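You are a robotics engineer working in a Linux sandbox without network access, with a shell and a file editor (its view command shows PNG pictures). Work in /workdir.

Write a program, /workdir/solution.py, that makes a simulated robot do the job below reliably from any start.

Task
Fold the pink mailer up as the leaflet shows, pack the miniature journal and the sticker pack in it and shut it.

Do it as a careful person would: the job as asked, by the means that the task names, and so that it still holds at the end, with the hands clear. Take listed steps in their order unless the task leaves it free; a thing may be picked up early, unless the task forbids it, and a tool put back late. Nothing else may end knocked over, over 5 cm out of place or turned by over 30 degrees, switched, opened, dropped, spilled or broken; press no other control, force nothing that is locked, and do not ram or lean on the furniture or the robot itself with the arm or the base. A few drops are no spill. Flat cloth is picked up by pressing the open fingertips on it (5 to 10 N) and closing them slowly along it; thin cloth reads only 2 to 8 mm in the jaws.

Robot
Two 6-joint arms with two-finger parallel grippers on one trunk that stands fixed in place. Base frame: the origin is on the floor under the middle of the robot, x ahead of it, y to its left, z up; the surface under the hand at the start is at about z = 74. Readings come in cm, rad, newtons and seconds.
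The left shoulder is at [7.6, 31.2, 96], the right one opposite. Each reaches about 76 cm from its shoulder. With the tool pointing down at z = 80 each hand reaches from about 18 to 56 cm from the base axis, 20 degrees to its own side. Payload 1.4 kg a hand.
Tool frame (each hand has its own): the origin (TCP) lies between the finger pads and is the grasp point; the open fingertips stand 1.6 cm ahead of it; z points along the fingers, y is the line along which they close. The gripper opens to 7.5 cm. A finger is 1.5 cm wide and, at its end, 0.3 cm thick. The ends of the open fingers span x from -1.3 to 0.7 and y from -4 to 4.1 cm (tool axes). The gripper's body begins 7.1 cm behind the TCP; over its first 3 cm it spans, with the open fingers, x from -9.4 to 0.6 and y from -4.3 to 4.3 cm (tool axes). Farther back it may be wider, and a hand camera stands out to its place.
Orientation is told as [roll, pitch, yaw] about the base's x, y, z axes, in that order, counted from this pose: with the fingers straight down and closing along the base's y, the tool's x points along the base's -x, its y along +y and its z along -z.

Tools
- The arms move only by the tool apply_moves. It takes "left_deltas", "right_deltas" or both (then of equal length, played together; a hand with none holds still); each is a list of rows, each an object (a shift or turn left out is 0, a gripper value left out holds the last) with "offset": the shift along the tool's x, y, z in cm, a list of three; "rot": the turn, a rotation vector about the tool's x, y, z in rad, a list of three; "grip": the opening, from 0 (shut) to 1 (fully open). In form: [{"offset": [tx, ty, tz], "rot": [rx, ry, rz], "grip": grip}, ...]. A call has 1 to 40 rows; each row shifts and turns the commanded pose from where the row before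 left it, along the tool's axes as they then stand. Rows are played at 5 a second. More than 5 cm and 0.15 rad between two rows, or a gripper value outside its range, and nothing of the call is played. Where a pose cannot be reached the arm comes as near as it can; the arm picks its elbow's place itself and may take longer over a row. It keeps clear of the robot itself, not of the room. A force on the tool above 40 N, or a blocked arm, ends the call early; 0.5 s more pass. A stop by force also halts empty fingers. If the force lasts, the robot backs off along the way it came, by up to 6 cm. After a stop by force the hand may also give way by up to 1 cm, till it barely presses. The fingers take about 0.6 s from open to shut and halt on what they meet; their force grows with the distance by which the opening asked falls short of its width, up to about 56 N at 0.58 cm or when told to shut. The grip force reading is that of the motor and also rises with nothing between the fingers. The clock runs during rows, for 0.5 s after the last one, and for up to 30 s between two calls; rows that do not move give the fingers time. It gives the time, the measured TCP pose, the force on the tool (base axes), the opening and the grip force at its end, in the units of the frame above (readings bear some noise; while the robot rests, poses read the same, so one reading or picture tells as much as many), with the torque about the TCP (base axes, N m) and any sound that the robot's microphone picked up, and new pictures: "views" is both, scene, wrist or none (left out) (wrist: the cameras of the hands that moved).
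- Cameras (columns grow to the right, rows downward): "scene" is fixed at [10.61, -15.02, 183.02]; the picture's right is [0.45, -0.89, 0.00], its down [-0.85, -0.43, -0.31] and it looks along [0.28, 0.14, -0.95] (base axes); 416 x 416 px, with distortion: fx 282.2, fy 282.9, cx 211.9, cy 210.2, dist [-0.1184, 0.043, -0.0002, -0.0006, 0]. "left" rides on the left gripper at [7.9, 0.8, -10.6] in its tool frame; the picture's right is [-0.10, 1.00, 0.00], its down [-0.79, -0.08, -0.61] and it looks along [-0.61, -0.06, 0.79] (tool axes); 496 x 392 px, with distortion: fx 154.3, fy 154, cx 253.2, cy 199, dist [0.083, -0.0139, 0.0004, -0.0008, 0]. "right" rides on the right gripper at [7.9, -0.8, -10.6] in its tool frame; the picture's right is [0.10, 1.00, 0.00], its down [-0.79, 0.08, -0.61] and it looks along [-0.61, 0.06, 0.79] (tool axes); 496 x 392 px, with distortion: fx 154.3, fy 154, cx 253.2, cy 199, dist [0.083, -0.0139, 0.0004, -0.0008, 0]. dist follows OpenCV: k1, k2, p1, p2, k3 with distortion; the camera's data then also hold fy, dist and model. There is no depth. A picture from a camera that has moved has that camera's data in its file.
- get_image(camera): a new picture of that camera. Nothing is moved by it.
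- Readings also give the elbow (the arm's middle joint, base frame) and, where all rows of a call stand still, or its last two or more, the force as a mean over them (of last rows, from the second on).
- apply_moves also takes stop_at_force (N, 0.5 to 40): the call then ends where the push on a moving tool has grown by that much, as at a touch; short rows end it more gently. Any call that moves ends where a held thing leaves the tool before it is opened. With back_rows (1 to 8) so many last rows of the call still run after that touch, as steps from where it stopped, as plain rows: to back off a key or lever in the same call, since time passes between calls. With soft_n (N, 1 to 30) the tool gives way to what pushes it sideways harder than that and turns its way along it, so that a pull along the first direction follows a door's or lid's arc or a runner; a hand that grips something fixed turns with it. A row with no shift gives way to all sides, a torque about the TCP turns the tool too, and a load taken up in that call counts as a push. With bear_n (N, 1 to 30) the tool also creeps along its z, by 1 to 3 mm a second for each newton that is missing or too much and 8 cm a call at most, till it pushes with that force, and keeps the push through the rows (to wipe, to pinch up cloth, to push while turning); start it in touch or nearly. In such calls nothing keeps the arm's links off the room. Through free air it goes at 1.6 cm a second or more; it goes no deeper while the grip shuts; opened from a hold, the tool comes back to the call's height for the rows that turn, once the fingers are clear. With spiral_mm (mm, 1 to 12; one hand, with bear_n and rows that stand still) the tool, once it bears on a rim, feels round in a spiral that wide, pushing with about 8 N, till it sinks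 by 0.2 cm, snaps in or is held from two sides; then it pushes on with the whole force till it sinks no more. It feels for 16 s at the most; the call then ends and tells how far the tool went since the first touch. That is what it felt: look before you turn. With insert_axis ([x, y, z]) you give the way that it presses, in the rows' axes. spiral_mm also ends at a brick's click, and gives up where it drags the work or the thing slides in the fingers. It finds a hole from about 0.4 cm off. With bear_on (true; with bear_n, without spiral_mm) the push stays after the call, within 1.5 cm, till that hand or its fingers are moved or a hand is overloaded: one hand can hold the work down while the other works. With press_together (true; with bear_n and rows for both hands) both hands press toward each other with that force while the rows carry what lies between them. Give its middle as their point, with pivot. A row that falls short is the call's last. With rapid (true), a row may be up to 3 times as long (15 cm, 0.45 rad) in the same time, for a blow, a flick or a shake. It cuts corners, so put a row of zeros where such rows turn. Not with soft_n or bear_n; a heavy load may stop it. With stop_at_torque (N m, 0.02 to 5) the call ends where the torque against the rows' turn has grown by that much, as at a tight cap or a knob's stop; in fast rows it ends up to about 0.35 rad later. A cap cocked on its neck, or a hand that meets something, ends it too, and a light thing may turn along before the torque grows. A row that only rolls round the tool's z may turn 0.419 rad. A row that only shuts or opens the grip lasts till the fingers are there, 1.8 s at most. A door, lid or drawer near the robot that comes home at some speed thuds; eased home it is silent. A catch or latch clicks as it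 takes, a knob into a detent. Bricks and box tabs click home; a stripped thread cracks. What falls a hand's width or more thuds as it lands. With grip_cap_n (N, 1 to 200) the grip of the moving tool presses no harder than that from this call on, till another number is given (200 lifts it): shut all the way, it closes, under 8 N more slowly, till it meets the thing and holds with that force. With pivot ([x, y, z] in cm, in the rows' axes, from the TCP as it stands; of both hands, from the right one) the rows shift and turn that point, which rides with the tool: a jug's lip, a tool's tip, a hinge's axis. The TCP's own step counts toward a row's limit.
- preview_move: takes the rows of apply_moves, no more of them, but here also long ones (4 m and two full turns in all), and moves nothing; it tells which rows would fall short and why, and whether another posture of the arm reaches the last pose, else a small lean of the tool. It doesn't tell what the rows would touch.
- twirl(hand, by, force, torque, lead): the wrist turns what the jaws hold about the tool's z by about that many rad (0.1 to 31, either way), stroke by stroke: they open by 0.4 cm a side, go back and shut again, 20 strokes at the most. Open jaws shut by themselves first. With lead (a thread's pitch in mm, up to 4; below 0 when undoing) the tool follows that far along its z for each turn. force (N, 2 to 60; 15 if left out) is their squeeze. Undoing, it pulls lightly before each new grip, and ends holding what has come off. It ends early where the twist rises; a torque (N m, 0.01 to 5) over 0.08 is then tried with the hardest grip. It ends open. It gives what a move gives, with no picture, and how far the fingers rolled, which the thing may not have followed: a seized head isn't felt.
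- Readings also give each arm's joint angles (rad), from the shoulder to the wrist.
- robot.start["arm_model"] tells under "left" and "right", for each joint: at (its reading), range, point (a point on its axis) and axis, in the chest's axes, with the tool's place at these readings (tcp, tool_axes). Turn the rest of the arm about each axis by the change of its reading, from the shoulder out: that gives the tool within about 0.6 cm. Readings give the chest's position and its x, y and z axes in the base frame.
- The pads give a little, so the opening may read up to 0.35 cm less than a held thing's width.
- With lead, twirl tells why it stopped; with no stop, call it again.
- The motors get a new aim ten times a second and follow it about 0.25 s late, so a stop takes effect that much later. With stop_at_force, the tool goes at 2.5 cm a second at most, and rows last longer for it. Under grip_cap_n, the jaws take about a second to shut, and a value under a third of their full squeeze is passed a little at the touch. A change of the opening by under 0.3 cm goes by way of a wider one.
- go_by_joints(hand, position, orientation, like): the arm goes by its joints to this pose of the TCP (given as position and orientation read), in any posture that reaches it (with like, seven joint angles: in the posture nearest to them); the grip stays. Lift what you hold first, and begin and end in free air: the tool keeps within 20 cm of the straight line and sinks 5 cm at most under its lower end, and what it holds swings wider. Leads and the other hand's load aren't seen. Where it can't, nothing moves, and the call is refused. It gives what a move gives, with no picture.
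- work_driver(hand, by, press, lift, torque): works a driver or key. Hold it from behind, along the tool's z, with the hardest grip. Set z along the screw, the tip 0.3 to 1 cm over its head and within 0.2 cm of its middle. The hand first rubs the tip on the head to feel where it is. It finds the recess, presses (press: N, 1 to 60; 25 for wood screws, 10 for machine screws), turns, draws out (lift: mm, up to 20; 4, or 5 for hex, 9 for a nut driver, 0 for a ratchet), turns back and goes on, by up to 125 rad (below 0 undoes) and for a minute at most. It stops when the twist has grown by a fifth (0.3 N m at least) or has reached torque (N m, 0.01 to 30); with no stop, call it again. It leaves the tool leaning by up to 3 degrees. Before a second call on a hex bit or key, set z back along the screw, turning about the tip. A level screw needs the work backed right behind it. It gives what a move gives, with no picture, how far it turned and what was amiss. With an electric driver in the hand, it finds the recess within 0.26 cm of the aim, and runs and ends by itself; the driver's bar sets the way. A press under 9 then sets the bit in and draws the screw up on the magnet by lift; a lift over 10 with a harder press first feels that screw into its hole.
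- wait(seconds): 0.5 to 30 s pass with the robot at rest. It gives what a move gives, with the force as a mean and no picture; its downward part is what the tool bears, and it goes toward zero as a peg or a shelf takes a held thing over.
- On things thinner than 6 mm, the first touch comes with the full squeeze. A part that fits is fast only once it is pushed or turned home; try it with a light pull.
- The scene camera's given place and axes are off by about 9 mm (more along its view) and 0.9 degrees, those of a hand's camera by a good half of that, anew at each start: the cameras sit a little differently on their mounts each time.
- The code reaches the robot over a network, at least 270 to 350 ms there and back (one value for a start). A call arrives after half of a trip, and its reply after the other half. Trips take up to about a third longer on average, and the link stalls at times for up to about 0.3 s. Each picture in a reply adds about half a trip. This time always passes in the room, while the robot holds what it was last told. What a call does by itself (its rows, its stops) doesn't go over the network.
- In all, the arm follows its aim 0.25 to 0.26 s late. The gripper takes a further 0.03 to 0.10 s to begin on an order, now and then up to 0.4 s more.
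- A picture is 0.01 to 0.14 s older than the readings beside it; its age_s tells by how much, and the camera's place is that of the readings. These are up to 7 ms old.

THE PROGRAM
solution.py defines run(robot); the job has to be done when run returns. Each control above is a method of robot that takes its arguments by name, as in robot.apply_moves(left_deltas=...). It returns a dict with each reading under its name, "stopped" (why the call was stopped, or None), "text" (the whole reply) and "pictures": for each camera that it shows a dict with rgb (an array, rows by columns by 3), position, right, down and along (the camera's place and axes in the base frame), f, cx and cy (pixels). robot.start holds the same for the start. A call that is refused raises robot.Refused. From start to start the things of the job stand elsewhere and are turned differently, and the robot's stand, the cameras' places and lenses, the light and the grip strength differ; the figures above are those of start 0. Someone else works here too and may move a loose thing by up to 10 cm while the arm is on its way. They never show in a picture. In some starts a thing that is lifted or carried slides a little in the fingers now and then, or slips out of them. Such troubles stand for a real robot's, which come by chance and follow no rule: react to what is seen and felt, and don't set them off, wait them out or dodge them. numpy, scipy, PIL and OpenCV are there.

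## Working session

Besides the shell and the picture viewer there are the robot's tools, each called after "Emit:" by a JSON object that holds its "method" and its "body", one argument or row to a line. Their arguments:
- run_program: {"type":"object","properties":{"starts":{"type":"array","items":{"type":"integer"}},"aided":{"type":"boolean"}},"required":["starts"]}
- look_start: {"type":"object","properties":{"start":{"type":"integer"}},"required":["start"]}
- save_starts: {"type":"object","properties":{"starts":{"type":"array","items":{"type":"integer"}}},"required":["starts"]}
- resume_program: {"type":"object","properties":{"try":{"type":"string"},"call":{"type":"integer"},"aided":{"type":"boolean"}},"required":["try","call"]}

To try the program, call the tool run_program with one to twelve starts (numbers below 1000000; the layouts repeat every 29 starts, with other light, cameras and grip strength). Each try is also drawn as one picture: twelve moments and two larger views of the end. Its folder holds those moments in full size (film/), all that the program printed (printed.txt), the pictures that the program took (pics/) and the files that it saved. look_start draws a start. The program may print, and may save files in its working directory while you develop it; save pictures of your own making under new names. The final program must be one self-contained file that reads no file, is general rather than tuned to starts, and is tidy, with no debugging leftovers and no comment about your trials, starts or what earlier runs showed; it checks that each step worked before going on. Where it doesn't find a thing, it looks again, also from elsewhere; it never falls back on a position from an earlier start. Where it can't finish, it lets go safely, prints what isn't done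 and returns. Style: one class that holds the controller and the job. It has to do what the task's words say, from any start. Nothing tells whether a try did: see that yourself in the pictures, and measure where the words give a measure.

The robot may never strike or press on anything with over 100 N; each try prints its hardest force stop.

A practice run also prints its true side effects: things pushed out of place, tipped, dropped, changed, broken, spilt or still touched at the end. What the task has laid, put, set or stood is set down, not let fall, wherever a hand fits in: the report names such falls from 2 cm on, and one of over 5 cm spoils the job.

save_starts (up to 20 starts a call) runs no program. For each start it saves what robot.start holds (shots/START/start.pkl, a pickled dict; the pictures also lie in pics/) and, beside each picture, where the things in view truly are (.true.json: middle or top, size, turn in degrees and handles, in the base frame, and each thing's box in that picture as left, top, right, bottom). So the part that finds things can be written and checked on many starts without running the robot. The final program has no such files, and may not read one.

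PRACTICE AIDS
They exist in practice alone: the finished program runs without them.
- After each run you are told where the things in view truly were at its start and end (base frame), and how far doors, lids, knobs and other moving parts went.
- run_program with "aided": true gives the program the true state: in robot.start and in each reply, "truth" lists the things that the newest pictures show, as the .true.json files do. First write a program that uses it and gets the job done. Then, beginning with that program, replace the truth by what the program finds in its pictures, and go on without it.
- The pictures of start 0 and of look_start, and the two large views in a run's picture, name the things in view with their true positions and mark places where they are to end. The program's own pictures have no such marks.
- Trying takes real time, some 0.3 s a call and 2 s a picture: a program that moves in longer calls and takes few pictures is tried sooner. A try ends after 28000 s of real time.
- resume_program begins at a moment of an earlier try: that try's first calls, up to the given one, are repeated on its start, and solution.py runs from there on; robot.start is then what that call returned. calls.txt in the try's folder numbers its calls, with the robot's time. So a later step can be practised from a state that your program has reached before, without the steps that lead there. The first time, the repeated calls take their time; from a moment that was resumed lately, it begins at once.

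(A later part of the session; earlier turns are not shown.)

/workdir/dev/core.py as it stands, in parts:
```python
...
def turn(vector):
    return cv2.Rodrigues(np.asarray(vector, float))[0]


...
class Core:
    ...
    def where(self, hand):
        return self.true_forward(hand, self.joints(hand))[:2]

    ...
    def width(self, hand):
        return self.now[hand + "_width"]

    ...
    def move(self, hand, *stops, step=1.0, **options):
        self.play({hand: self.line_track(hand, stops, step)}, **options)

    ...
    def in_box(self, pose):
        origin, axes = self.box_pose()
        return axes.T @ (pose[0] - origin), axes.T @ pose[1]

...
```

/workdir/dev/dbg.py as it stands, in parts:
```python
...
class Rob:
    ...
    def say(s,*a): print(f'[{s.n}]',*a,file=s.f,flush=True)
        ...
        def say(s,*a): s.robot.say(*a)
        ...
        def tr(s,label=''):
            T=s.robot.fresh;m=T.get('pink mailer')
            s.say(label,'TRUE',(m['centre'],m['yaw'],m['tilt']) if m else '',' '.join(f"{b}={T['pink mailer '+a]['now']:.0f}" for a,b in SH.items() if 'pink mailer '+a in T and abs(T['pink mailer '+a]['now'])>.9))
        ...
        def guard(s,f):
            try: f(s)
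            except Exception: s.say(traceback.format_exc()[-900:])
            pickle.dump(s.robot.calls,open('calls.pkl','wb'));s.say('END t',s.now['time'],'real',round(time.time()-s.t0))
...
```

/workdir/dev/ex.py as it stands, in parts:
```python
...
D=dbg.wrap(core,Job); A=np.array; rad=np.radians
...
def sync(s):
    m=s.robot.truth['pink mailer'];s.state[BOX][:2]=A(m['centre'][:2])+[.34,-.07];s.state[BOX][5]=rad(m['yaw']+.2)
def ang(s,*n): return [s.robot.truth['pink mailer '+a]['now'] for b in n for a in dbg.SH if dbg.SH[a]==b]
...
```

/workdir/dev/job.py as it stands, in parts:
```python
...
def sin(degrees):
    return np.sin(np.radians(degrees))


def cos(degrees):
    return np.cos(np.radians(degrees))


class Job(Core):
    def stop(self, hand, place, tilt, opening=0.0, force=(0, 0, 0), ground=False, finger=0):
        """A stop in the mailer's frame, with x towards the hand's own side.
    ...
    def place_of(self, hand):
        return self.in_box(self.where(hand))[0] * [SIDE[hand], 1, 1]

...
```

```bash
cd /workdir && cat dev/job.py && cat dev/dbg.py && cat dev/ex.py && cat solution.py && cat runs/034_start1/solution.py
```

```text
from core import *
import core

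X, Y, Z = np.eye(3)
SIDE = {"left": -1, "right": 1}
OTHER = {"left": "right", "right": "left"}
TOUCH = 0.22


def sin(degrees):
    return np.sin(np.radians(degrees))


def cos(degrees):
    return np.cos(np.radians(degrees))


class Job(Core):
    def stop(self, hand, place, tilt, opening=0.0, force=(0, 0, 0), ground=False, finger=0):
        """A stop in the mailer's frame, with x towards the hand's own side.

        tilt: degrees by which the fingers point inwards and towards the lid, and by which the
        camera is swung from the front wall to the hand's own side.
        ground: the height is that of the lowest corner of the fingertips over what they touch.
        """
        mirror, (inward, forward, spin) = np.array([SIDE[hand], 1, 1]), np.radians(tilt)
        R = turn(X * forward) @ turn(Y * inward * SIDE[hand]) @ turn(Z * spin * SIDE[hand]) @ tool_axes(-Z, -Y)
        lift = ground * (TOUCH + 0.5 * abs(R[2, 0]))
        return self.at(mirror * place + lift * Z + R[:, 1] * SIDE[hand] * finger * opening / 2, R, opening, mirror * force)

    def place_of(self, hand):
        return self.in_box(self.where(hand))[0] * [SIDE[hand], 1, 1]

    def press(self, hand, spot, tilt, force=12, shove=0, above=1.5):
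        self.move(hand, self.stop(hand, [*spot, above], tilt, ground=True), step=2.5)
        self.move(hand, *[self.stop(hand, [*spot, z], tilt, 0, (Y * shove - Z * force) * share, True)
                          for z, share in ((0.3, 0), (CARD, 0), (CARD, 0.3), (CARD, 1))])

    def rise(self, hand, height):
        place, R = self.aimed(hand)
        self.move(hand, Stop(place, R), Stop(place + 0.5 * Z, R), Stop(np.r_[place[:2], self.state[BOX][2] + height], R), step=2.5)

    def scoop_side(self, hand):
        """Trails a finger pad over the table against the side's edge and carries it up by friction."""
        def at(depth, z, force=0 * Z):
            return self.stop(hand, [22.15 - depth, 0, z], (6, 0, 0), 6, force, True, 1)

        self.move(hand, at(-0.7, 2), step=2.5)
        self.move(hand, at(-0.7, 0.35), at(-0.7, 0.05), at(-0.7, 0, -1.5 * Z))
        self.move(hand, *[at(0, 0, -3.5 * X - down * Z) for down in (1, 0.5, 0)], step=0.25)
        self.move(hand, at(0, 0.4, -3.5 * X), step=0.1)
        self.move(hand, *[at(10 - 10 * cos(a), 10 * sin(a), turn(Y * np.radians(-a)) @ [-3.3, 0, min(a / 20, 1.5)])
                          for a in (6, 12, 20, 30, 40, 50)], step=0.5)
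        held = self.now[hand + "_finger_force"] > 0.35
        self.move(hand, at(-1, 8.5), at(-3, 8), step=2)
        return held

    def crank_front(self):
        def at(x, z, opening):
            return self.stop("left", [x, 1, z], (55, 0, 0), opening, finger=1)

        def turned(stop, degrees):
            crease = self.at([0, -5.9, 0.1], np.eye(3))
            R = turn(crease.axes[:, 0] * np.radians(degrees))
            return Stop(crease.place + R @ (stop.place - crease.place), R @ stop.axes, stop.opening)

        self.move("left", at(25, 5, 3), step=2)
        self.move("left", at(23.5, 0.55, 3), at(20.1, 0.55, 3), at(19.6, 2, 3), at(19.4, 3, 1.5), at(19.4, 3, 0))
        self.grip("left", 0);self.st('left');self.tr()
        self.rise("right", 3)
        self.press("right", [3, -7.3], (35, 0, 0), 20)
        self.move("left", *[turned(at(19.4, 3, 0), a) for a in (10, 20, 30, 38)]);self.st('left');self.tr()
        self.move("left", *[turned(at(19.4, 3, 0), a) for a in (30, 22, 16)]);self.st('left');self.tr()
        self.move("left", *[turned(stop, 16) for stop in (at(19.4, 3, 3), at(20, 1.2, 3), at(24.5, 1.2, 3))])

    def reaching(self, hand, place, tilt, *more, **options):
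        """As stop, with the fingers pointing as much farther ahead as the arm needs."""
        for extra in range(0, 40, 4):
            stop = self.stop(hand, place, np.add(tilt, [0, extra, 0]), *more, **options)
            q = self.inverse(hand, stop, [0.5 * SIDE[hand], 0.6, 1.6, 0.6, 1.57, 0])
            if q is not None and q[2] > 0.45 and abs(q[4] - np.pi / 2) < 1.38:
                break
        return stop

    def behind_lid(self, angle, moment=0.0):
        radius, inward = np.interp(angle, [15, 60, 110, 160], [11.5, 13, 13, 7]), np.interp(angle, [15, 50, 115, 160], [60, 68, 60, 40])
        R = turn(X * np.radians(angle))
        place = [np.interp(angle, [20, 65], [10.8, 7]), 5.9, 0] + R @ [0, radius, -0.7]
        return self.reaching("left", place, (inward, 0, 0), 0, R @ Z * 100 * moment / radius)
"""Development wrapper: logs calls, pictures with model overlay, and checkpoints for resume."""
import os
os.environ['OMP_NUM_THREADS']='1';os.environ['OPENBLAS_NUM_THREADS']='1'
import pickle,time,traceback,numpy as np,cv2
np.set_printoptions(precision=2,suppress=True,linewidth=200)
SH={'front wall':'F','back wall':'B','lid':'lid','tuck flap':'tuck'}
for s in ('left','right'):
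    for a,b in (('front ear','fe'),('back ear','be'),('outer wall','o'),('wall top','t'),('inner wall','i'),('lid wing','w')): SH[s+' '+a]=s[0].upper()+b
class Rob:
    def __init__(s,r):
        s.r=r;s.start=r.start;s.Refused=r.Refused;s.n=0;s.f=open('log.txt','w');s.truth={};s.calls=[];s.fresh={};s.note(r.start)
    def say(s,*a): print(f'[{s.n}]',*a,file=s.f,flush=True)
    def note(s,r):
        if r.get('pictures'):
            s.fresh={t['name']:t for t in r.get('truth') or []}
        else: s.fresh={t['name']:t for t in r.get('truth') or []}
        s.truth.update(s.fresh)
    def __getattr__(s,name):
        def f(**k):
            r=getattr(s.r,name)(**k);s.n+=1;s.note(r)
            s.calls.append((name,k,{a:b for a,b in r.items() if a not in('pictures','text')}))
            for l in r['text'].split('\n'):
                if l and not l.startswith(('time','left_','right_','chest','left joints','right joints','pictures','taken')): s.say('TEXT',l[:250])
            return r
        return f
def wrap(M,Base):
    class Dbg(Base):
        def __init__(s,robot,ck=None):
            robot=Rob(robot);s.t0=time.time();os.makedirs('ov',exist_ok=True)
            if ck:
                d=pickle.load(open(ck,'rb'));robot.n=d.pop('_n');robot.start=d.pop('_start');now=robot.r.start
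                Base.__init__(s,robot);s.__dict__.update(d)
                if 'left_position' in now: s.now=now
            else: Base.__init__(s,robot)
        def say(s,*a): s.robot.say(*a)
        def ck(s,name):
            d={k:v for k,v in s.__dict__.items() if k not in('robot','t0','panel_map','edge_points','edge_tangents','edge_owners')};d['_n']=s.robot.n;d['_start']=s.robot.start
            pickle.dump(d,open(f'ck_{name}.pkl','wb'));s.say('CK',name,'t',s.now['time'],'real',round(time.time()-s.t0))
        def tr(s,label=''):
            T=s.robot.fresh;m=T.get('pink mailer')
            s.say(label,'TRUE',(m['centre'],m['yaw'],m['tilt']) if m else '',' '.join(f"{b}={T['pink mailer '+a]['now']:.0f}" for a,b in SH.items() if 'pink mailer '+a in T and abs(T['pink mailer '+a]['now'])>.9))
        def st(s,h,label=''):
            s.say(label,h[0],'at',s.in_box(s.where(h))[0],'err',s.in_box(s.where(h))[0]-s.in_box(s.aimed(h))[0],'felt',(s.box_pose()[1].T@s.felt(h)).round(1),'w',s.width(h),s.now[h+'_finger_force'])
        def overlay(s,p,label='',state=None):
            im=cv2.resize(p['rgb'][...,::-1],None,fx=2,fy=2,interpolation=cv2.INTER_CUBIC);im=(255*(im/255)**.75).astype(np.uint8)
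            if state is not None:
                cam=s.camera(p,state);poses,P,_,_=s.edge_geometry(state,cam[0]);uv,ok=M.project(p,cam,P)
                ok&=s.first_hit(poses,cam[0],P-cam[0])[1]>.97
                for u in uv[ok]: cv2.circle(im,tuple(int(a) for a in u*2+1),1,(255,255,0),-1)
                for u in p.get('found',[]): cv2.circle(im,tuple(int(a) for a in u*2+1),2,(0,255,0),-1)
            if p['rgb'].shape[0]!=p['rgb'].shape[1]: im=cv2.rotate(im,cv2.ROTATE_180)
            cv2.imwrite(f"ov/{s.robot.n:04d}{p.get('hand','s')[0]}_{label}.jpg",im)
        def track(s,p,*a,**k):
            pre=(s.state.copy(),s.cov.copy(),dict(s.mount),dict(s.pink))
            r=Base.track(s,p,*a,**k);s.overlay(p,'trk',p.get('state',s.state))
            pickle.dump((p,pre),open(f"ov/{s.robot.n:04d}.pkl",'wb'))
            s.say('track',p['hand'][0],round(float(r),2),s.state[M.BOX][:3],np.degrees(s.state[M.BOX][3:]).round(1),'slack',p.get('state',s.state)[M.SLACK][:3]);return r
        def see(s,label,*cams):
            for c in cams or ('left','right'):
                p=s.snap(c) if c!='scene' else s.robot.get_image(camera=c)['pictures'][c];s.overlay(p,label)
            s.tr(label)
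        def guard(s,f):
            try: f(s)
            except Exception: s.say(traceback.format_exc()[-900:])
            pickle.dump(s.robot.calls,open('calls.pkl','wb'));s.say('END t',s.now['time'],'real',round(time.time()-s.t0))
    return Dbg
import dbg,core
from job import *
D=dbg.wrap(core,Job); A=np.array; rad=np.radians
def lean(deg,toward):
    t=unit(toward); return A([t[0]*np.sin(rad(deg)),t[1]*np.sin(rad(deg)),-np.cos(rad(deg))])
PARK={'left':Stop(A([30,38,96.]),tool_axes([.2,0,-1],[-1,0,0])),'right':Stop(A([30,-36,96.]),tool_axes([.2,0,-1],[-1,0,0]))}
def calib(s):
    m=s.robot.truth['pink mailer'];s.state[BOX]=[m['centre'][0]+.5,m['centre'][1]-.5,74,0,0,rad(m['yaw'])]
    s.swing(PARK); rng=np.random.default_rng(0)
    for h,sg in (('left',1),('right',-1)):
        c=s.at([0,5,0],np.eye(3))[0];k=0
        az=np.arctan2(c[1]-30*sg,c[0]-6);d=A([np.cos(az),np.sin(az),0])
        s.swing({h:Stop(c-10*d+[0,0,7],tool_axes(lean(0,d),-d))});P=[]
        for w in (7.5,4,0): s.grip(h,w);P.append(s.snap(h))
        s.say('mount',s.fit_mount(h,P),s.mount[h][0]+TIP)
        s.track(P[-1],(30,20,12,7,4,3))
        while k<14:
            p=c+[rng.uniform(-14,8),rng.uniform(-6,22)*sg,rng.uniform(6,16)];az=np.arctan2(p[1]-30*sg,p[0]-6)
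            R=turn([0,0,az])@turn([rng.uniform(-.7,.7),rng.uniform(-.9,.5),0])@turn([0,0,rng.uniform(-1.6,1.6)])@np.diag([-1.,1,-1])
            q=s.inverse(h,(p,R))
            if q is None or q[2]<.5: continue
            cam=p+R@s.mount[h][0];d=R@[-.3,0,.95];hit=cam+d*(74-cam[2])/d[2]
            if np.linalg.norm(hit-c)>13 or min(s.forward(h,s.aim[h]+(q-s.aim[h])*u)[0][2] for u in np.linspace(0,1,10))<78: continue
            s.swing({h:Stop(p,R)});s.track(s.snap(h),(30,20,12,7,4,3) if k<4 else (12,7,4,3));k+=1;s.st(h)
        s.swing({h:PARK[h]})
    s.cov[:120]=0;s.cov[:,:120]=0;s.tr();s.ck('cal')

def sync(s):
    m=s.robot.truth['pink mailer'];s.state[BOX][:2]=A(m['centre'][:2])+[.34,-.07];s.state[BOX][5]=rad(m['yaw']+.2)
def ang(s,*n): return [s.robot.truth['pink mailer '+a]['now'] for b in n for a in dbg.SH if dbg.SH[a]==b]
def fing(p,R,w,out):
    "tip place that puts the pad of the finger on the `out` side at p"
    return A(p,float)-R[:,1]*np.sign(R[:,1]@out)*w/2
import sys; sys.path.insert(0,'/workdir/dev')
from ex import *
I=np.interp
def exp(s):
    s.say(s.scoop_side('left') or s.say('again') or s.scoop_side('left'));s.tr();s.ck('scooped');s.crank_front();s.tr();s.ck('cranked')
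    h='left';s.move(h,s.reaching(h,[24,10,3],(55,0,0)),s.reaching(h,[17,17.4,2.2],(58,0,0)),step=2.5);s.see('lid','left');s.move(h,s.behind_lid(18),s.behind_lid(24));s.st(h);s.tr()
    s.rise('right',3);s.tr();s.press('right',[3,-4],(38,15,90),25,above=3);s.tr();sync(s);s.ck('under')
    for a in (35,50,65,80,95,106): s.move(h,s.behind_lid(a,.25));s.st(h,a);s.tr()
    s.move(h,*[s.behind_lid(a) for a in (90,75,60,50)]);s.rise('right',3);s.tr();sync(s);s.press('right',[14,-2],(50,0,0),25,above=3);s.ck('half')
    for a in (65,80,95,110,125,140,152,160): s.move(h,s.behind_lid(a,I(a,[55,106],[0,.25])));s.st(h,a);s.tr()
    s.see('bover','left','right');s.move(h,*[s.behind_lid(a) for a in (150,135,120,105,90,75,65)],s.reaching(h,[18,12,12],(55,0,0)));s.rise('right',9);sync(s);s.see('back','left','right');s.ck('back')
def run(robot): D(robot,'/workdir/runs/034_start1/ck_hold.pkl').guard(exp)
import sys; sys.path.insert(0,'/workdir/dev')
from ex import *
def exp(s):
    h='left'
    def rd():
        p,R=s.in_box(s.where(h));p=p+R[:,1]*s.width(h)/2;return f"{-p[0]-22.15:.2f} {p[2]:.2f} ff {s.now['left_finger_force']} |"
    for lean_,f,y in ((4,3,0),(4,2,0),(0,3,0),(-4,3,0),(8,3,0),(4,4.5,0),(4,3,0),(0,4.5,0),(4,6,0),(0,6,0)):
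        def at(d,z,F=0*Z): return s.stop(h,[22.15-d,y,z],(lean_,0,0),6,F,True,1)
        s.move(h,at(-.7,1),at(-.7,.35),at(-.7,.05),at(-.7,0,-1.5*Z));o=rd()
        s.move(h,*[at(0,0,-f*X-d*Z) for d in (1,.5,0)],step=.25);o+=rd()
        s.move(h,at(0,.4,-f*X),step=.1);o+=rd()
        s.move(h,at(.2,2,-min(f,3)*X),step=.5);o+=rd();s.say(lean_,f,o,ang(s,'Lo'))
        s.move(h,at(-1,2));sync(s)
def run(robot): D(robot,'/workdir/runs/013_start1/ck_cal.pkl').guard(lambda s:(s.swing({'right':s.stop('right',[5,0,5],(35,0,0)),'left':s.stop('left',[20,0,5],(4,0,0),6)}),s.press('right',[2,0],(35,0,0),20),s.ck('hold'),exp(s)))
```

```bash
cd /workdir && cat dev/off.py; cat dev/C dev/L dev/V; dev/C 035_start1 scooped left | head -80
```

```text
"""Offline previewer: perfect tracking, clearance of the hands to panels, table and each other."""
import os
os.environ['OMP_NUM_THREADS']='1';os.environ['OPENBLAS_NUM_THREADS']='1'
import sys,pickle;sys.path.insert(0,'/workdir/dev')
from job import *
from scipy.spatial import ConvexHull
np.set_printoptions(precision=2,suppress=True,linewidth=200);A=np.array;rad=np.radians
class Fake:
    Refused=RuntimeError
    def __init__(s,n=1): s.start=pickle.load(open(f'/workdir/shots/{n}/start.pkl','rb'))
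def sect(z,x0,t): return [[x,y,z] for x in (x0,.68) for y in (0,t)]
F1=A(sect(1.6,-.5,.165)+sect(-1.07,-3.2,.63))-TIP;F2=A(sect(-1.07,-3.2,.63)+sect(-5.2,-9.4,2.3)+sect(-7,-9.4,2.3))-TIP
BODY=A([[x,y,z] for x in(-9.4,.6) for y in(-5,5) for z in(-6.5,-10)])-TIP
EQ=[ConvexHull(p).equations for p in (F1,F2,BODY)]
def seg(P,a,b):
    a,b=A(a,float),A(b,float);u=np.clip((P-a)@(b-a)/((b-a)@(b-a)),0,1);return np.linalg.norm(P-a-u[:,None]*(b-a),axis=1)
class Off(Job):
    def __init__(s,x=39,y=0,yaw=-90):
        s.aim=None;Job.__init__(s,Fake());s.state[:120]=0;s.state[BOX]=[x,y,74,0,0,rad(yaw)];s.log=[]
        g=np.mgrid[-25:25:.3,-15:30:.3].reshape(2,-1).T;o=s.panel_map[((g[:,1]+15)*20+.5).astype(int),((g[:,0]+25)*20+.5).astype(int)]
        s.pts=np.r_[np.c_[g[o>=0],np.full((o>=0).sum(),.1)],s.edge_points];s.own=np.r_[o[o>=0],s.edge_owners]
    def joints(s,h): return s.aim[h] if s.aim else Job.joints(s,h)
    def width(s,h): return s.opening[h]
    def set(s,**k):
        for n,a in k.items():
            n={'F':'front','B':'back','lid':'lid','tuck':'tuck'}.get(n) or {'L':'left ','R':'right '}[n[0]]+dict(fe='front ear',be='back ear',o='outer',t='top',i='inner',w='wing')[n[1:]]
            s.state[FOLDS.start+NAMES.index(n)-1]=rad(a)
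    def caps(s,h,q):
        tip,R,J,fr=s.forward(h,q);T=lambda p:tip+R@(A(p)-TIP);sg=.8 if h=='left' else -.8
        return dict(cyl=(T([-4.45,0,-12]),fr[4][0]-J[3:,4]*((fr[4][0]-fr[5][0])@J[3:,4]),3.1),cam=(T([9,sg,-12.3]),T([9.6,sg,-13]),2.2),stalk=(T([-2,0,-13]),T([9,sg,-13]),.7),
            motor=(fr[4][0],fr[4][0]-2.5*J[3:,4],3.3),link=(fr[3][0],fr[4][0],3),fore=(fr[2][0],fr[3][0],3.5))
    def dist(s,h,q,w,P):
        tip,R=s.forward(h,q)[:2];L=(P-tip)@R;M=L.copy();M[:,1]=np.abs(M[:,1])-w/2
        d={n:(V@e[:,:3].T+e[:,3]).max(1) for n,V,e in zip(('tip','fing','body'),(M,M,L),EQ)}
        d.update({n:seg(P,a,b)-r for n,(a,b,r) in s.caps(h,q).items()});return d
    def cloud(s,h,q,w):
        tip,R=s.forward(h,q)[:2];f=np.r_[F1,F2]+[0,w/2,0];L=np.r_[f,f*[1,-1,1],BODY,(BODY+np.roll(BODY,2,0))/2,(BODY+np.roll(BODY,4,0))/2]
        P=[tip+L@R.T];r=[0*L[:,0]];n=['finger']*2*len(f)+['body']*24
        for k,(a,b,c) in s.caps(h,q).items(): P.append(np.linspace(a,b,4));r.append([c]*4);n+=[k]*4
        return np.concatenate(P),np.concatenate(r),n
    def check(s,h,stop,label='',near=1.0,quiet=False):
        q=s.solve(h,stop,s.aim[h]);
        if q is None or not(0<q[2]<3.1): q=s.solve(h,stop,[.5*SIDE[h],.6,1.6,.6,1.57,0])
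        if q is None:
            if not quiet: print(label,h[0],'NO IK')
            return None
        lim=s.chain[h]['range'];m=np.minimum(q-lim[:,0],lim[:,1]-q);s.aim[h]=q
        if stop.opening is not None: s.opening[h]=stop.opening
        t,R=s.panel_poses();P=np.einsum('nij,nj->ni',R[s.own],s.pts)+t[s.own];d=s.dist(h,q,s.opening[h],P);out=[];D=A(list(d.values()))
        for i,n in enumerate(NAMES):
            e=D[:,s.own==i].min(1)
            if e.min()<near: out.append(f"{n}:{list(d)[e.argmin()]} {e.min():.1f}")
        C,r,n=s.cloud(h,q,s.opening[h]);z=C[:,2]-r-74;k=np.argmin(z+99*(A(n)=='finger'))
        if z[k]<2.5: out.append(f'TABLE:{n[k]} {z[k]:.1f}')
        if z[A(n)=='finger'].min()<0: out.append(f"TABLE:finger {z[A(n)=='finger'].min():.1f}")
        o=OTHER[h];e={k:(v-r).min() for k,v in s.dist(o,s.aim[o],s.opening[o],C).items()};k=min(e,key=e.get)
        if e[k]<3: out.append(f'OTHER:{k} {e[k]:.1f}')
        x=(C[:,0]-r)[A(n)!='fore']
        if x.min()<15: out.append(f'x {n[x.argmin()]} {x.min():.0f}')
        if m.min()<.15: out.append(f'JOINT{m.argmin()} {m.min():.2f}')
        if not quiet: print(label,h[0],s.in_box(stop)[0].round(1),'|',', '.join(out))
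        return m.min()
#!/usr/bin/env python3
"C run ck hand [from to]: replies in the box frame"
import sys,pickle;sys.path.insert(0,'/workdir/dev')
from off import *
r,ck,h=sys.argv[1:4];d=pickle.load(open(f'/workdir/runs/{r}/ck_{ck}.pkl','rb'));f=Fake();f.start=d['_start'];s=Job(f);s.__dict__.update(d)
C=pickle.load(open(f'/workdir/runs/{r}/calls.pkl','rb'));a,b=map(int,sys.argv[4:6]) if len(sys.argv)>4 else (0,999)
for i,(n,k,o) in list(enumerate(C))[a:b]:
    if h+'_position' in o:
        s.now=o;p,R=s.in_box(s.where(h));print(i,n,[x[0]+str(len(k[x])) for x in k if 'deltas' in x],p,R[2],(s.box_pose()[1].T@o[h+'_contact_force']).round(),o[h+'_width'],o[h+'_finger_force'])
#!/usr/bin/env bash
R=$(ls -dt /workdir/runs/*|head -1); echo $R; cat $R/log.txt | grep -v "${1:-^$}" | cut -c1-220
#!/usr/bin/env bash
# V cols scale pattern...
R=$(ls -dt /workdir/runs/*|head -1); c=$1; s=$2; shift; shift; F=""
for p in "$@"; do F="$F $(ls $R/ov/$p*.jpg 2>/dev/null)"; done
python3 -c "import cv2,numpy;cv2.imwrite(\"/workdir/view/a.png\",numpy.zeros((8,8),numpy.uint8))"; [ -z "${F// /}" ] || python3 /workdir/dev/mont.py /workdir/view/a.png $c $s $F
0 apply_moves ['l1'] [-20.13  -0.71   2.35] [ 0.03 -0.09 -1.  ] [ 1. -1.  1.] 5.95 0.2
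1 apply_moves ['l4'] [-20.01  -0.26   0.52] [ 0.01 -0.1  -0.99] [2. 2. 6.] 5.95 0.1
2 apply_moves ['l5'] [-18.92  -0.35   0.56] [ 0.01 -0.11 -0.99] [-7. -7.  4.] 6.01 2.0
3 apply_moves ['l5'] [-18.92  -0.37   0.86] [ 0.01 -0.11 -0.99] [-5. -0. -5.] 6.01 2.3
4 apply_moves ['l20'] [-13.84   0.24   8.2 ] [-0.01 -0.17 -0.99] [-2.  1. -4.] 5.95 0.1
5 apply_moves ['l5'] [-21.84  -0.2    8.63] [ 0.01 -0.13 -0.99] [ 2.  6. -1.] 5.95 0.0
6 apply_moves ['l3'] [-19.53  -0.66   2.54] [ 0.03 -0.12 -0.99] [-1.  2.  2.] 5.95 0.0
7 apply_moves ['l4'] [-19.49  -0.41   0.57] [ 0.02 -0.12 -0.99] [-0.  2.  7.] 5.95 0.1
8 apply_moves ['l5'] [-18.89  -0.38   0.56] [ 0.01 -0.11 -0.99] [-5. -4.  3.] 6.01 2.3
9 apply_moves ['l5'] [-18.92  -0.39   0.87] [ 0.01 -0.11 -0.99] [-5.  0. -5.] 6.01 2.3
10 apply_moves ['l20'] [-14.01   0.32   8.25] [-0.01 -0.16 -0.99] [-1.  1. -4.] 5.95 0.0
11 apply_moves ['l5'] [-21.89  -0.23   8.59] [ 0.01 -0.12 -0.99] [ 3.  7. -1.] 5.95 0.0
12 apply_moves ['l12'] [-24.39   0.86   5.79] [ 0.02 -0.81 -0.59] [ 4. -6.  1.] 2.96 0.1
13 apply_moves ['l13'] [-19.5    0.94   2.96] [ 0.   -0.82 -0.57] [ 4. -4.  3.] 0.0 40.2
14 apply_moves ['l2'] [-19.51   0.91   2.88] [ 0.   -0.82 -0.57] [ 1. -4.  2.] 0.0 39.7
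15 apply_moves ['r3'] [-19.51   0.87   2.82] [ 0.   -0.82 -0.57] [ 2. -3.  3.] 0.0 40.1
16 apply_moves ['r3'] [-19.51   0.87   2.82] [ 0.   -0.82 -0.57] [ 2. -3.  2.] 0.0 40.1
17 apply_moves ['r6'] [-19.54   0.88   2.83] [ 0.   -0.82 -0.57] [ 2. -4.  2.] 0.0 39.7
18 apply_moves ['l11'] [-19.49  -2.6    6.45] [-0.6  -0.65 -0.46] [-0.  3. -3.] 0.0 39.8
19 apply_moves ['l6'] [-19.47  -0.05   4.77] [-0.29 -0.79 -0.55] [ 3. -5.  3.] 0.0 40.2
20 apply_moves ['l9'] [-23.68   0.12   4.06] [-0.27 -0.79 -0.55] [ 4. -4.  2.] 3.0 0.1
21 apply_moves ['l9'] [-16.69  17.19   1.97] [-0.01 -0.84 -0.54] [  2. -11.   3.] 0.0 44.2
23 apply_moves ['l9'] [-10.23  16.91   4.16] [ 0.   -0.88 -0.47] [-1. 11. -4.] 0.0 44.2
24 apply_moves ['r3'] [-10.23  16.88   4.15] [ 0.   -0.88 -0.47] [-1. 13. -5.] 0.0 43.4
25 apply_moves ['r24'] [-10.15  16.81   4.2 ] [ 0.   -0.88 -0.47] [-1. 10. -4.] 0.0 43.8
26 apply_moves ['r8'] [-10.15  16.76   4.16] [ 0.   -0.88 -0.47] [-1. 10. -4.] 0.0 44.4
27 apply_moves ['l3'] [-9.05 15.88  7.24] [ 0.02 -0.91 -0.41] [-2. 12. -3.] 0.0 43.3
28 apply_moves ['l4'] [-7.89 14.07  9.92] [ 0.03 -0.93 -0.36] [-1. 10. -3.] 0.0 43.7
29 apply_moves ['l4'] [-6.58 11.14 12.03] [ 0.03 -0.92 -0.38] [-1.  9. -3.] 0.0 43.8
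30 apply_moves ['l4'] [-6.7   7.9  12.92] [ 0.04 -0.91 -0.41] [-2.  7. -3.] 0.0 43.7
31 apply_moves ['l4'] [-6.86  4.37 12.94] [ 0.05 -0.89 -0.45] [-1.  8. -3.] 0.0 43.9
32 apply_moves ['l3'] [-6.96  1.83 12.48] [ 0.05 -0.88 -0.48] [-0.  7. -3.] 0.0 44.1
33 apply_moves ['l15'] [-8.44 14.71  8.99] [ 0.   -0.92 -0.38] [  2. -11.   2.] 0.0 44.2
34 apply_moves ['r4'] [-8.42 14.75  9.04] [-0.   -0.93 -0.38] [  2. -10.   2.] 0.0 43.9
35 apply_moves ['r24'] [-8.5  14.85  9.02] [-0.   -0.93 -0.38] [ 1. -9.  3.] 0.0 43.5
36 apply_moves ['r7'] [-8.5  14.85  9.02] [-0.   -0.93 -0.38] [  1. -10.   3.] 0.0 43.7
37 apply_moves ['l4'] [-6.61 11.48 11.66] [ 0.01 -0.92 -0.39] [-2.  9. -3.] 0.0 43.5
38 apply_moves ['l4'] [-6.59  8.16 12.96] [ 0.02 -0.91 -0.42] [-1.  8. -3.] 0.0 44.1
39 apply_moves ['l4'] [-6.64  4.25 13.04] [ 0.04 -0.89 -0.45] [-1.  7. -3.] 0.0 44.2
40 apply_moves ['l4'] [-6.78  0.78 12.15] [ 0.05 -0.87 -0.49] [-1.  7. -3.] 0.0 44.0
41 apply_moves ['l4'] [-6.91 -1.51  9.27] [ 0.05 -0.82 -0.57] [-0.  5. -1.] 0.0 44.2
42 apply_moves ['l4'] [-7.27 -2.54  5.67] [ 0.05 -0.74 -0.67] [-1.  1.  2.] 0.0 43.1
43 apply_moves ['l3'] [-7.56 -2.62  3.15] [ 0.05 -0.66 -0.75] [-1. -5.  3.] 0.0 43.6
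44 apply_moves ['l2'] [-7.78 -2.13  1.66] [ 0.04 -0.61 -0.79] [-2. -5.  3.] 0.0 43.7
47 apply_moves ['l36'] [-17.99  12.19  12.59] [-0.02 -0.82 -0.57] [ 1. -4. -1.] 0.0 43.7
48 apply_moves ['r6'] [-18.05  11.95  12.56] [-0.01 -0.82 -0.57] [ 2. -4. -2.] 0.0 43.4
```

```bash
cd /workdir && sed -n 284,328p dev/core.py; cat runs/034_start1/log.txt | cut -c1-200; head -20 runs/035_start1/log.txt | cut -c1-200
```

```text
        return dict(offset=offset.tolist(), rot=rot.tolist(), grip=float(np.clip(opening / FULL_OPENING, 0, 1)))

    def anchor(self, hand):
        """Tells the arm its pose anew, as rows only add to a command that a stop leaves unknown."""
        tip, R = self.sent[hand]
        orientation = Rotation.from_matrix(R @ np.diag([-1.0, 1, -1])).as_euler("xyz")
        self.now = self.robot.go_by_joints(hand=hand, position=(tip - R @ TIP).tolist(), orientation=orientation.tolist(),
                                           like=list(self.now[hand + "_joint angles"]))

    def line_track(self, hand, stops, step):
        """Rows that lead the fingertips in straight lines through the stops."""
        last, q, track = Stop(*self.aimed(hand), self.opening[hand], self.force[hand]), self.aim[hand], []
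        for stop in stops:
            stop = stop._replace(opening=last.opening) if stop.opening is None else stop
            shift, twist = stop.place - last.place, turn_of(last.axes.T @ stop.axes)
            count = int(max(1, np.ceil(np.linalg.norm(shift) / step), np.ceil(np.linalg.norm(twist) / 0.075)))
            for u in np.arange(1, count + 1) / count:
                q = self.inverse(hand, (last.place + shift * u, last.axes @ turn(twist * u)), q)
                if q is None:
                    raise Trouble(f"the {hand} hand cannot reach {np.round(stop.place, 1)}")
                track.append((q, last.opening + (stop.opening - last.opening) * u, last.force + (stop.force - last.force) * u))
            last = stop
        return track

    def joint_track(self, hand, stop):
        goal = self.inverse(hand, stop)
        if goal is None:
            goal = self.inverse(hand, stop, [0.5, 0.6, 1.6, 0.6, 1.57, 0])
        if goal is None:
            raise Trouble(f"the {hand} hand cannot reach {np.round(stop.place, 1)}")
        start, opening = self.aim[hand], self.opening[hand] if stop.opening is None else stop.opening
        rates = [self.forward(hand, start + (goal - start) * u)[2] @ (goal - start) for u in np.linspace(0, 1, 5)]
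        need = max(max(np.linalg.norm(rate[:3]) / 3.0, np.linalg.norm(rate[3:]) / 0.1) for rate in rates)
        shares = np.cumsum([0.4] + [1] * int(np.ceil(need)) + [0.5, 0.2, 0.05])
        return [(start + (goal - start) * share, opening, np.zeros(3)) for share in shares / shares[-1]]

    def move(self, hand, *stops, step=1.0, **options):
        self.play({hand: self.line_track(hand, stops, step)}, **options)

    def move_both(self, stops, step=1.0, **options):
        self.play({hand: self.line_track(hand, own, step) for hand, own in stops.items()}, **options)

    def swing(self, stops, **options):
        self.play({hand: self.joint_track(hand, stop) for hand, stop in stops.items()}, **options)
        for hand in stops:
[88] CK hold t 211.7 real 10
[92] 4 3 0.67 0.27 ff 0.4 |-0.08 0.26 ff 1.8 |-0.07 0.59 ff 1.8 |-0.18 2.20 ff 1.6 | [5.6]
[97] 4 2 0.71 0.23 ff 0.1 |-0.04 0.29 ff 0.9 |-0.04 0.46 ff 0.6 |-0.20 2.15 ff 1.0 | [6.3]
[102] 0 3 0.89 0.53 ff 0.1 |-0.19 0.54 ff 0.0 |-0.91 0.75 ff 0.1 |-1.35 2.20 ff 0.1 | [0.0]
[107] -4 3 0.65 0.85 ff 0.1 |0.34 1.02 ff 0.0 |-0.72 0.91 ff 0.1 |-1.41 2.12 ff 0.1 | [0.0]
[112] 8 3 0.85 0.27 ff 0.0 |-0.02 0.28 ff 1.9 |-0.03 0.53 ff 2.5 |-0.17 2.15 ff 1.5 | [5.4]
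[117] 4 4.5 0.74 0.26 ff 0.1 |-0.10 0.25 ff 1.3 |-0.11 0.56 ff 1.9 |-0.23 2.13 ff 1.3 | [6.3]
[122] 4 3 0.95 0.27 ff 0.0 |-0.05 0.23 ff 1.3 |-0.07 0.70 ff 1.1 |-0.23 2.14 ff 0.9 | [6.0]
[127] 0 4.5 0.90 0.53 ff 0.1 |-0.20 0.57 ff 0.2 |-1.63 0.76 ff 0.2 |-1.78 2.23 ff 0.1 | [0.0]
[132] 4 6 0.79 0.27 ff 0.0 |-0.09 0.26 ff 3.7 |-0.11 0.50 ff 2.8 |-0.18 2.12 ff 1.6 | [5.4]
[137] 0 6 0.95 0.53 ff 0.0 |-0.18 0.52 ff 1.7 |-0.19 0.57 ff 2.9 |-1.81 2.18 ff 0.1 | [0.5]
[138] END t 298.0 real 198
[94] again
[100] False
[100]  TRUE ([37.6, -0.7, 74.1], -84.0, 0) 
[100] CK scooped t 238.7 real 61
[103]  l at [-19.51   0.94   2.91] err [-0.11 -0.06 -0.09] felt [ 0.8  0.3 -0.3] w 0.0 39.7
[103]  TRUE ([37.6, -0.7, 74.1], -84.0, 0) 
[107]  l at [-19.5   -2.59   6.45] err [-0.1  -0.35 -0.18] felt [ 1.5  1.3 -0. ] w 0.0 39.8
[107]  TRUE ([37.6, -0.7, 74.1], -84.0, 0) 
[108]  l at [-19.48  -0.02   4.81] err [-0.08  0.04  0.02] felt [ 0.3 -0.5 -0.3] w 0.0 40.2
[108]  TRUE ([37.6, -0.7, 74.1], -84.0, 0) 
[109]  TRUE ([37.6, -0.7, 74.2], -84.0, 0) 
[109] CK cranked t 259.7 real 102
[111] lid TRUE ([37.6, -0.7, 74.2], -84.0, 0) 
[112]  l at [-10.55  17.07   4.15] err [-0.09  0.11 -0.01] felt [ 0.1 -0.4 -0. ] w 0.0 44.2
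[112]  TRUE ([37.6, -0.7, 74.2], -84.0, 0) 
[113]  TRUE ([37.6, -0.7, 74.2], -84.0, 0) 
[115]  TRUE ([37.7, -0.6, 74.1], -84.0, 0) 
[115] CK under t 275.4 real 130
[116] 35 l at [-9.28 15.94  7.23] err [ 0.25 -0.33  0.83] felt [0.3 0.  0.3] w 0.0 43.3
[116]  TRUE ([37.7, -0.6, 74.1], -84.0, 0) 
```

View /workdir/start0/pics/000_scene.png

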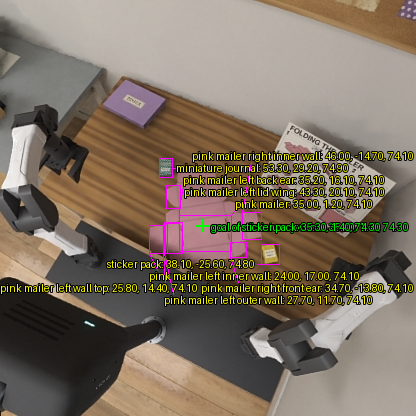

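```bash
cd /workdir && cat > solution.py <<'E'
import sys; sys.path.insert(0,'/workdir/dev')
from ex import *
def exp(s):
    h='left'
    def rd():
        p,R=s.in_box(s.where(h));p=p+R[:,1]*s.width(h)/2;o,t,i=np.cumsum(ang(s,'Lo','Lt','Li'))
        e=A([9.82+5.9*cos(o)+.68*cos(t)+5.75*cos(i),.1+5.9*sin(o)+.68*sin(t)+5.75*sin(i)]);d=A([-p[0],p[2]])-e
        return f"{o:.0f}/{i:.0f} n{d@[-sin(i),cos(i)]:.2f} f{s.now['left_finger_force']}|"
    for lean_,f,step in ((5,3.3,.5),(5,5,.5),(5,7,.5),(5,5,2),(8,5,.5),(3,5,.5)):
        def at(d,z,F=0*Z): return s.stop(h,[22.15-d,0,z],(lean_,0,0),6,F,True,1)
        arc=lambda a:at(10-10*cos(a),10*sin(a),turn(Y*rad(-a))@[-f,0,min(a/20,1.5)])
        s.move(h,at(-.7,1),at(-.7,.35),at(-.7,.05),at(-.7,0,-1.5*Z))
        s.move(h,*[at(0,0,-min(f,4)*X-d*Z) for d in (1,.5,0)],step=.25);o=rd()
        s.move(h,at(0,.4,-min(f,4)*X),step=.1);o+=rd()
        for a in ((12,18,24,27,27,27,27) if step<1 else (27,27,27,27,27)):
            s.move(h,*([arc(9),arc(18)] if step>1 and s.place_of(h)[2]<2 else []),arc(a),step=step);o+=rd()
            if ang(s,'Lo')[0]<2: break
        s.say(lean_,f,step,o)
        s.move(h,at(-1,4));sync(s);s.tr()
def run(robot): D(robot,'/workdir/runs/034_start1/ck_hold.pkl').guard(exp)
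E
```

```text
(no output)
```

Emit:
{"method": "resume_program", "body": {
  "try": "034_start1",
  "call": 88,
  "aided": true
}}

```text
start 1: the program ran to its end; ended at 308 s after 64 calls; force stops 0; side effects: mailer is still touched; picture: runs/036_start1/film.png
truly, at the start (base frame, cm): pink mailer middle [37.6, -0.7, 74.1], turned -84.0 degrees; miniature journal middle [31.5, 42.5, 74.9], turned 28.0 degrees; pink mailer inside top [38.0, -0.7, 74.3], turned -84.0 degrees; sticker pack middle [26.7, -28.2, 74.8], turned 44.0 degrees; pink mailer right front ear middle [30.2, -13.7, 74.1], turned to -0.0 degrees (shut 90.0, open 0.0); pink mailer left inner wall middle [35.6, 18.5, 74.1], turned to 0.0 degrees (shut 90.0, open 0.0); pink mailer left wall top middle [35.9, 15.3, 74.1], turned to 0.0 degrees (shut 90.0, open 0.0); pink mailer left outer wall middle [36.2, 12.0, 74.1], turned to -0.0 degrees (shut 90.0, open 0.0); pink mailer right outer wall middle [38.9, -13.4, 74.1], turned to -0.0 degrees (shut 90.0, open 0.0); pink mailer right wall top middle [39.2, -16.7, 74.1], turned to 0.0 degrees (shut 90.0, open 0.0); pink mailer right inner wall middle [39.6, -19.9, 74.1], turned to 0.0 degrees (shut 90.0, open 0.0); pink mailer left front ear middle [27.6, 10.4, 74.1], turned to -0.0 degrees (shut 90.0, open 0.0); pink mailer left back ear middle [45.0, 12.2, 74.1], turned to 0.0 degrees (shut 90.0, open 0.0); pink mailer front wall middle [28.8, -1.6, 74.1], turned to 0.0 degrees (shut 90.0, open 0.0); pink mailer right back ear middle [47.5, -11.8, 74.1], turned to 0.0 degrees (shut 90.0, open 0.0); pink mailer left lid wing middle [54.0, 11.9, 74.1], turned to 0.0 degrees (shut 90.0, open 0.0)
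truly, at the end (base frame, cm): pink mailer middle [37.6, -0.7, 74.1], turned -84.0 degrees; miniature journal middle [31.5, 42.5, 74.9], turned 28.0 degrees; pink mailer inside top [38.0, -0.7, 74.3], turned -84.0 degrees; sticker pack middle [26.7, -28.2, 74.8], turned 44.0 degrees; pink mailer left inner wall middle [35.6, 18.4, 74.6], turned to 0.0 degrees (shut 90.0, open 0.0); pink mailer left wall top middle [36.0, 15.3, 74.2], turned to 6.4 degrees (shut 90.0, open 0.0); pink mailer back wall middle [46.4, 0.2, 74.2], turned to 0.0 degrees (shut 90.0, open 0.0); pink mailer left outer wall middle [36.3, 12.0, 74.2], turned to 0.2 degrees (shut 90.0, open 0.0); pink mailer front wall middle [28.8, -1.7, 74.2], turned to 0.1 degrees (shut 90.0, open 0.0); pink mailer right outer wall middle [38.9, -13.5, 74.2], turned to 0.1 degrees (shut 90.0, open 0.0); pink mailer right back ear middle [47.5, -11.9, 74.2], turned to 0.0 degrees (shut 90.0, open 0.0); pink mailer left back ear middle [45.0, 12.2, 74.2], turned to 0.0 degrees (shut 90.0, open 0.0); pink mailer right front ear middle [30.2, -13.7, 74.2], turned to 0.0 degrees (shut 90.0, open 0.0); pink mailer left front ear middle [27.7, 10.4, 74.2], turned to 0.0 degrees (shut 90.0, open 0.0); pink mailer right wall top middle [39.3, -16.7, 74.2], turned to -0.0 degrees (shut 90.0, open 0.0); pink mailer right inner wall middle [39.6, -20.0, 74.2], turned to -0.0 degrees (shut 90.0, open 0.0)
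truly, parts that move: pink mailer right front ear turns from 90 (shut) to 0 (open) degrees: -0 at the start, -0 to -0 on the way, 0 at the end; pink mailer left inner wall turns from 90 (shut) to 0 (open) degrees: 0 at the start, -1.6 to 14.6 on the way, 0 at the end; pink mailer left wall top turns from 90 (shut) to 0 (open) degrees: 0 at the start, -0.7 to 19.1 on the way, 6.4 at the end; pink mailer left outer wall turns from 90 (shut) to 0 (open) degrees: -0 at the start, -0 to 11.3 on the way, 0.2 at the end; pink mailer right outer wall turns from 90 (shut) to 0 (open) degrees: -0 at the start, -0 to 0.1 on the way, 0.1 at the end; pink mailer right wall top turns from 90 (shut) to 0 (open) degrees: 0 at the start, 0 to 0 on the way, -0 at the end; pink mailer right inner wall turns from 90 (shut) to 0 (open) degrees: 0 at the start, 0 to 0 on the way, -0 at the end; pink mailer left front ear turns from 90 (shut) to 0 (open) degrees: -0 at the start, -0 to -0 on the way, 0 at the end
```

```bash
cd /workdir && dev/L
```

```text
/workdir/runs/036_start1
[98] 5 3.3 0.5 0/0 n0.17 f1.9|1/1 n0.20 f2.4|5/14 n0.15 f2.2|8/22 n0.12 f2.0|10/30 n0.14 f1.8|11/33 n0.14 f1.9|11/33 n0.16 f1.6|11/33 n0.20 f1.9|11/34 n0.16 f1.5|
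[99]  TRUE ([37.6, -0.7, 74.1], -84.0, 0) 
[109] 5 5 0.5 1/-1 n0.13 f2.0|2/2 n0.13 f2.3|4/14 n0.20 f2.7|6/22 n0.18 f2.9|8/30 n0.16 f1.8|9/34 n0.16 f2.2|9/35 n0.18 f2.5|9/35 n0.16 f2.3|9/35 n0.15 f2.8|
[110]  TRUE ([37.6, -0.7, 74.1], -84.0, 0) 
[120] 5 7 0.5 1/-1 n0.18 f1.9|2/1 n0.15 f2.4|3/16 n0.20 f3.2|3/25 n0.20 f2.6|5/34 n0.15 f3.1|6/38 n0.15 f2.2|6/38 n0.23 f2.3|6/38 n0.20 f2.8|6/39 n0.16 f2.1|
[121]  TRUE ([37.6, -0.7, 74.1], -84.0, 0) Lt=3 Li=-2
[129] 5 5 2 0/2 n-0.02 f2.6|0/6 n-0.02 f2.0|8/39 n-0.01 f2.0|8/39 n-0.03 f1.9|8/39 n-0.01 f2.1|8/39 n0.01 f1.6|8/40 n-0.02 f2.3|
[130]  TRUE ([37.6, -0.7, 74.1], -84.0, 0) Lt=6
[140] 8 5 0.5 0/6 n-0.50 f2.4|0/9 n-0.40 f1.6|4/22 n-0.40 f1.9|6/28 n-0.37 f1.8|9/36 n-0.36 f1.2|10/40 n-0.35 f2.1|10/40 n-0.35 f1.6|10/41 n-0.32 f1.7|10/41 n-0.34 f1.3|
[141]  TRUE ([37.6, -0.7, 74.1], -84.0, 0) Lt=6
[151] 3 5 0.5 -0/4 n-0.37 f2.2|0/8 n-0.35 f2.1|4/20 n-0.35 f2.1|6/27 n-0.30 f1.4|9/34 n-0.26 f1.0|10/37 n-0.23 f1.5|10/38 n-0.25 f1.7|10/38 n-0.23 f1.1|10/38 n-0.21 f1.2|
[152]  TRUE ([37.6, -0.7, 74.1], -84.0, 0) Lt=6
[152] END t 308.0 real 208
```

```bash
cd /workdir && cat > solution.py <<'E'
import sys; sys.path.insert(0,'/workdir/dev')
from ex import *
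def exp(s):
    h='left'
    def rd():
        p,R=s.in_box(s.where(h));p=p+R[:,1]*s.width(h)/2;o,t,i=np.cumsum(ang(s,'Lo','Lt','Li'))
        e=A([9.82+5.9*cos(o)+.68*cos(t)+5.75*cos(i),.1+5.9*sin(o)+.68*sin(t)+5.75*sin(i)]);d=A([-p[0],p[2]])-e
        return f"{o:.1f}/{i:.1f} z{e[1]:.2f} n{d@[-sin(i),cos(i)]:.2f} f{s.now['left_finger_force']}|"
    for lean_,aa,step in ((6,(6,),.5),(6,(6,12,20),.5),(6,(6,12,20),.17),(5,(6,12,20),.17),(6,(12,20),.5),(6,(6,12,20,30,40,50),.5)):
        def at(d,z,F=0*Z): return s.stop(h,[22.15-d,0,z],(lean_,0,0),6,F,True,1)
        arc=lambda a:at(10-10*cos(a),10*sin(a),turn(Y*rad(-a))@[-3.3,0,min(a/20,1.5)])
        s.move(h,at(-.7,2),step=2.5);s.move(h,at(-.7,.35),at(-.7,.05),at(-.7,0,-1.5*Z))
        s.move(h,*[at(0,0,-3.5*X-d*Z) for d in (1,.5,0)],step=.25);o=rd()
        s.move(h,at(0,.4,-3.5*X),step=.1);o+=rd()
        s.move(h,*map(arc,aa),step=step);o+=rd()
        s.say(lean_,aa,step,o)
    s.move(h,at(-1, 8.5), at(-3, 8), step=2);s.tr()
def run(robot): D(robot,'/workdir/runs/034_start1/ck_hold.pkl').guard(exp)
E
```

```text
(no output)
```

Emit:
{"method": "resume_program", "body": {
  "try": "034_start1",
  "call": 88,
  "aided": true
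}}

```text
start 1: the program ran to its end; ended at 275 s after 31 calls; force stops 0; side effects: mailer is still touched; picture: runs/037_start1/film.png
truly, at the start (base frame, cm): pink mailer middle [37.6, -0.7, 74.1], turned -84.0 degrees; miniature journal middle [31.5, 42.5, 74.9], turned 28.0 degrees; pink mailer inside top [38.0, -0.7, 74.3], turned -84.0 degrees; sticker pack middle [26.7, -28.2, 74.8], turned 44.0 degrees; pink mailer right front ear middle [30.2, -13.7, 74.1], turned to -0.0 degrees (shut 90.0, open 0.0); pink mailer left inner wall middle [35.6, 18.5, 74.1], turned to 0.0 degrees (shut 90.0, open 0.0); pink mailer left wall top middle [35.9, 15.3, 74.1], turned to 0.0 degrees (shut 90.0, open 0.0); pink mailer left outer wall middle [36.2, 12.0, 74.1], turned to -0.0 degrees (shut 90.0, open 0.0); pink mailer right outer wall middle [38.9, -13.4, 74.1], turned to -0.0 degrees (shut 90.0, open 0.0); pink mailer right wall top middle [39.2, -16.7, 74.1], turned to 0.0 degrees (shut 90.0, open 0.0); pink mailer right inner wall middle [39.6, -19.9, 74.1], turned to 0.0 degrees (shut 90.0, open 0.0); pink mailer left front ear middle [27.6, 10.4, 74.1], turned to -0.0 degrees (shut 90.0, open 0.0); pink mailer left back ear middle [45.0, 12.2, 74.1], turned to 0.0 degrees (shut 90.0, open 0.0); pink mailer front wall middle [28.8, -1.6, 74.1], turned to 0.0 degrees (shut 90.0, open 0.0); pink mailer right back ear middle [47.5, -11.8, 74.1], turned to 0.0 degrees (shut 90.0, open 0.0); pink mailer left lid wing middle [54.0, 11.9, 74.1], turned to 0.0 degrees (shut 90.0, open 0.0)
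truly, at the end (base frame, cm): pink mailer middle [37.6, -0.7, 74.1], turned -84.0 degrees; miniature journal middle [31.5, 42.5, 74.9], turned 28.0 degrees; pink mailer inside top [38.0, -0.7, 74.3], turned -84.0 degrees; sticker pack middle [26.7, -28.2, 74.8], turned 44.0 degrees; pink mailer back wall middle [46.4, 0.2, 74.1], turned to 0.0 degrees (shut 90.0, open 0.0); pink mailer left inner wall middle [35.6, 18.4, 75.3], turned to -0.7 degrees (shut 90.0, open 0.0); pink mailer front wall middle [28.8, -1.6, 74.2], turned to 0.2 degrees (shut 90.0, open 0.0); pink mailer right outer wall middle [38.9, -13.5, 74.2], turned to 0.2 degrees (shut 90.0, open 0.0); pink mailer left wall top middle [35.9, 15.3, 74.5], turned to 11.3 degrees (shut 90.0, open 0.0); pink mailer right back ear middle [47.5, -11.9, 74.2], turned to 0.0 degrees (shut 90.0, open 0.0); pink mailer right front ear middle [30.2, -13.7, 74.2], turned to 0.0 degrees (shut 90.0, open 0.0); pink mailer left outer wall middle [36.3, 12.0, 74.3], turned to 2.9 degrees (shut 90.0, open 0.0); pink mailer right wall top middle [39.3, -16.7, 74.2], turned to -0.0 degrees (shut 90.0, open 0.0); pink mailer left back ear middle [45.0, 12.2, 74.2], turned to 0.0 degrees (shut 90.0, open 0.0); pink mailer left front ear middle [27.7, 10.4, 74.2], turned to 0.0 degrees (shut 90.0, open 0.0); pink mailer right inner wall middle [39.6, -19.9, 74.2], turned to -0.0 degrees (shut 90.0, open 0.0)
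truly, parts that move: pink mailer right front ear turns from 90 (shut) to 0 (open) degrees: -0 at the start, -0 to -0 on the way, 0 at the end; pink mailer left inner wall turns from 90 (shut) to 0 (open) degrees: 0 at the start, -0.7 to 14.1 on the way, -0.7 at the end; pink mailer left wall top turns from 90 (shut) to 0 (open) degrees: 0 at the start, -0.1 to 33.9 on the way, 11.3 at the end; pink mailer left outer wall turns from 90 (shut) to 0 (open) degrees: -0 at the start, -0 to 18.6 on the way, 2.9 at the end; pink mailer right outer wall turns from 90 (shut) to 0 (open) degrees: -0 at the start, -0 to 0.2 on the way, 0.2 at the end; pink mailer right wall top turns from 90 (shut) to 0 (open) degrees: 0 at the start, 0 to 0 on the way, -0 at the end; pink mailer right inner wall turns from 90 (shut) to 0 (open) degrees: 0 at the start, 0 to 0 on the way, -0 at the end; pink mailer left front ear turns from 90 (shut) to 0 (open) degrees: -0 at the start, -0 to -0 on the way, 0 at the end
```

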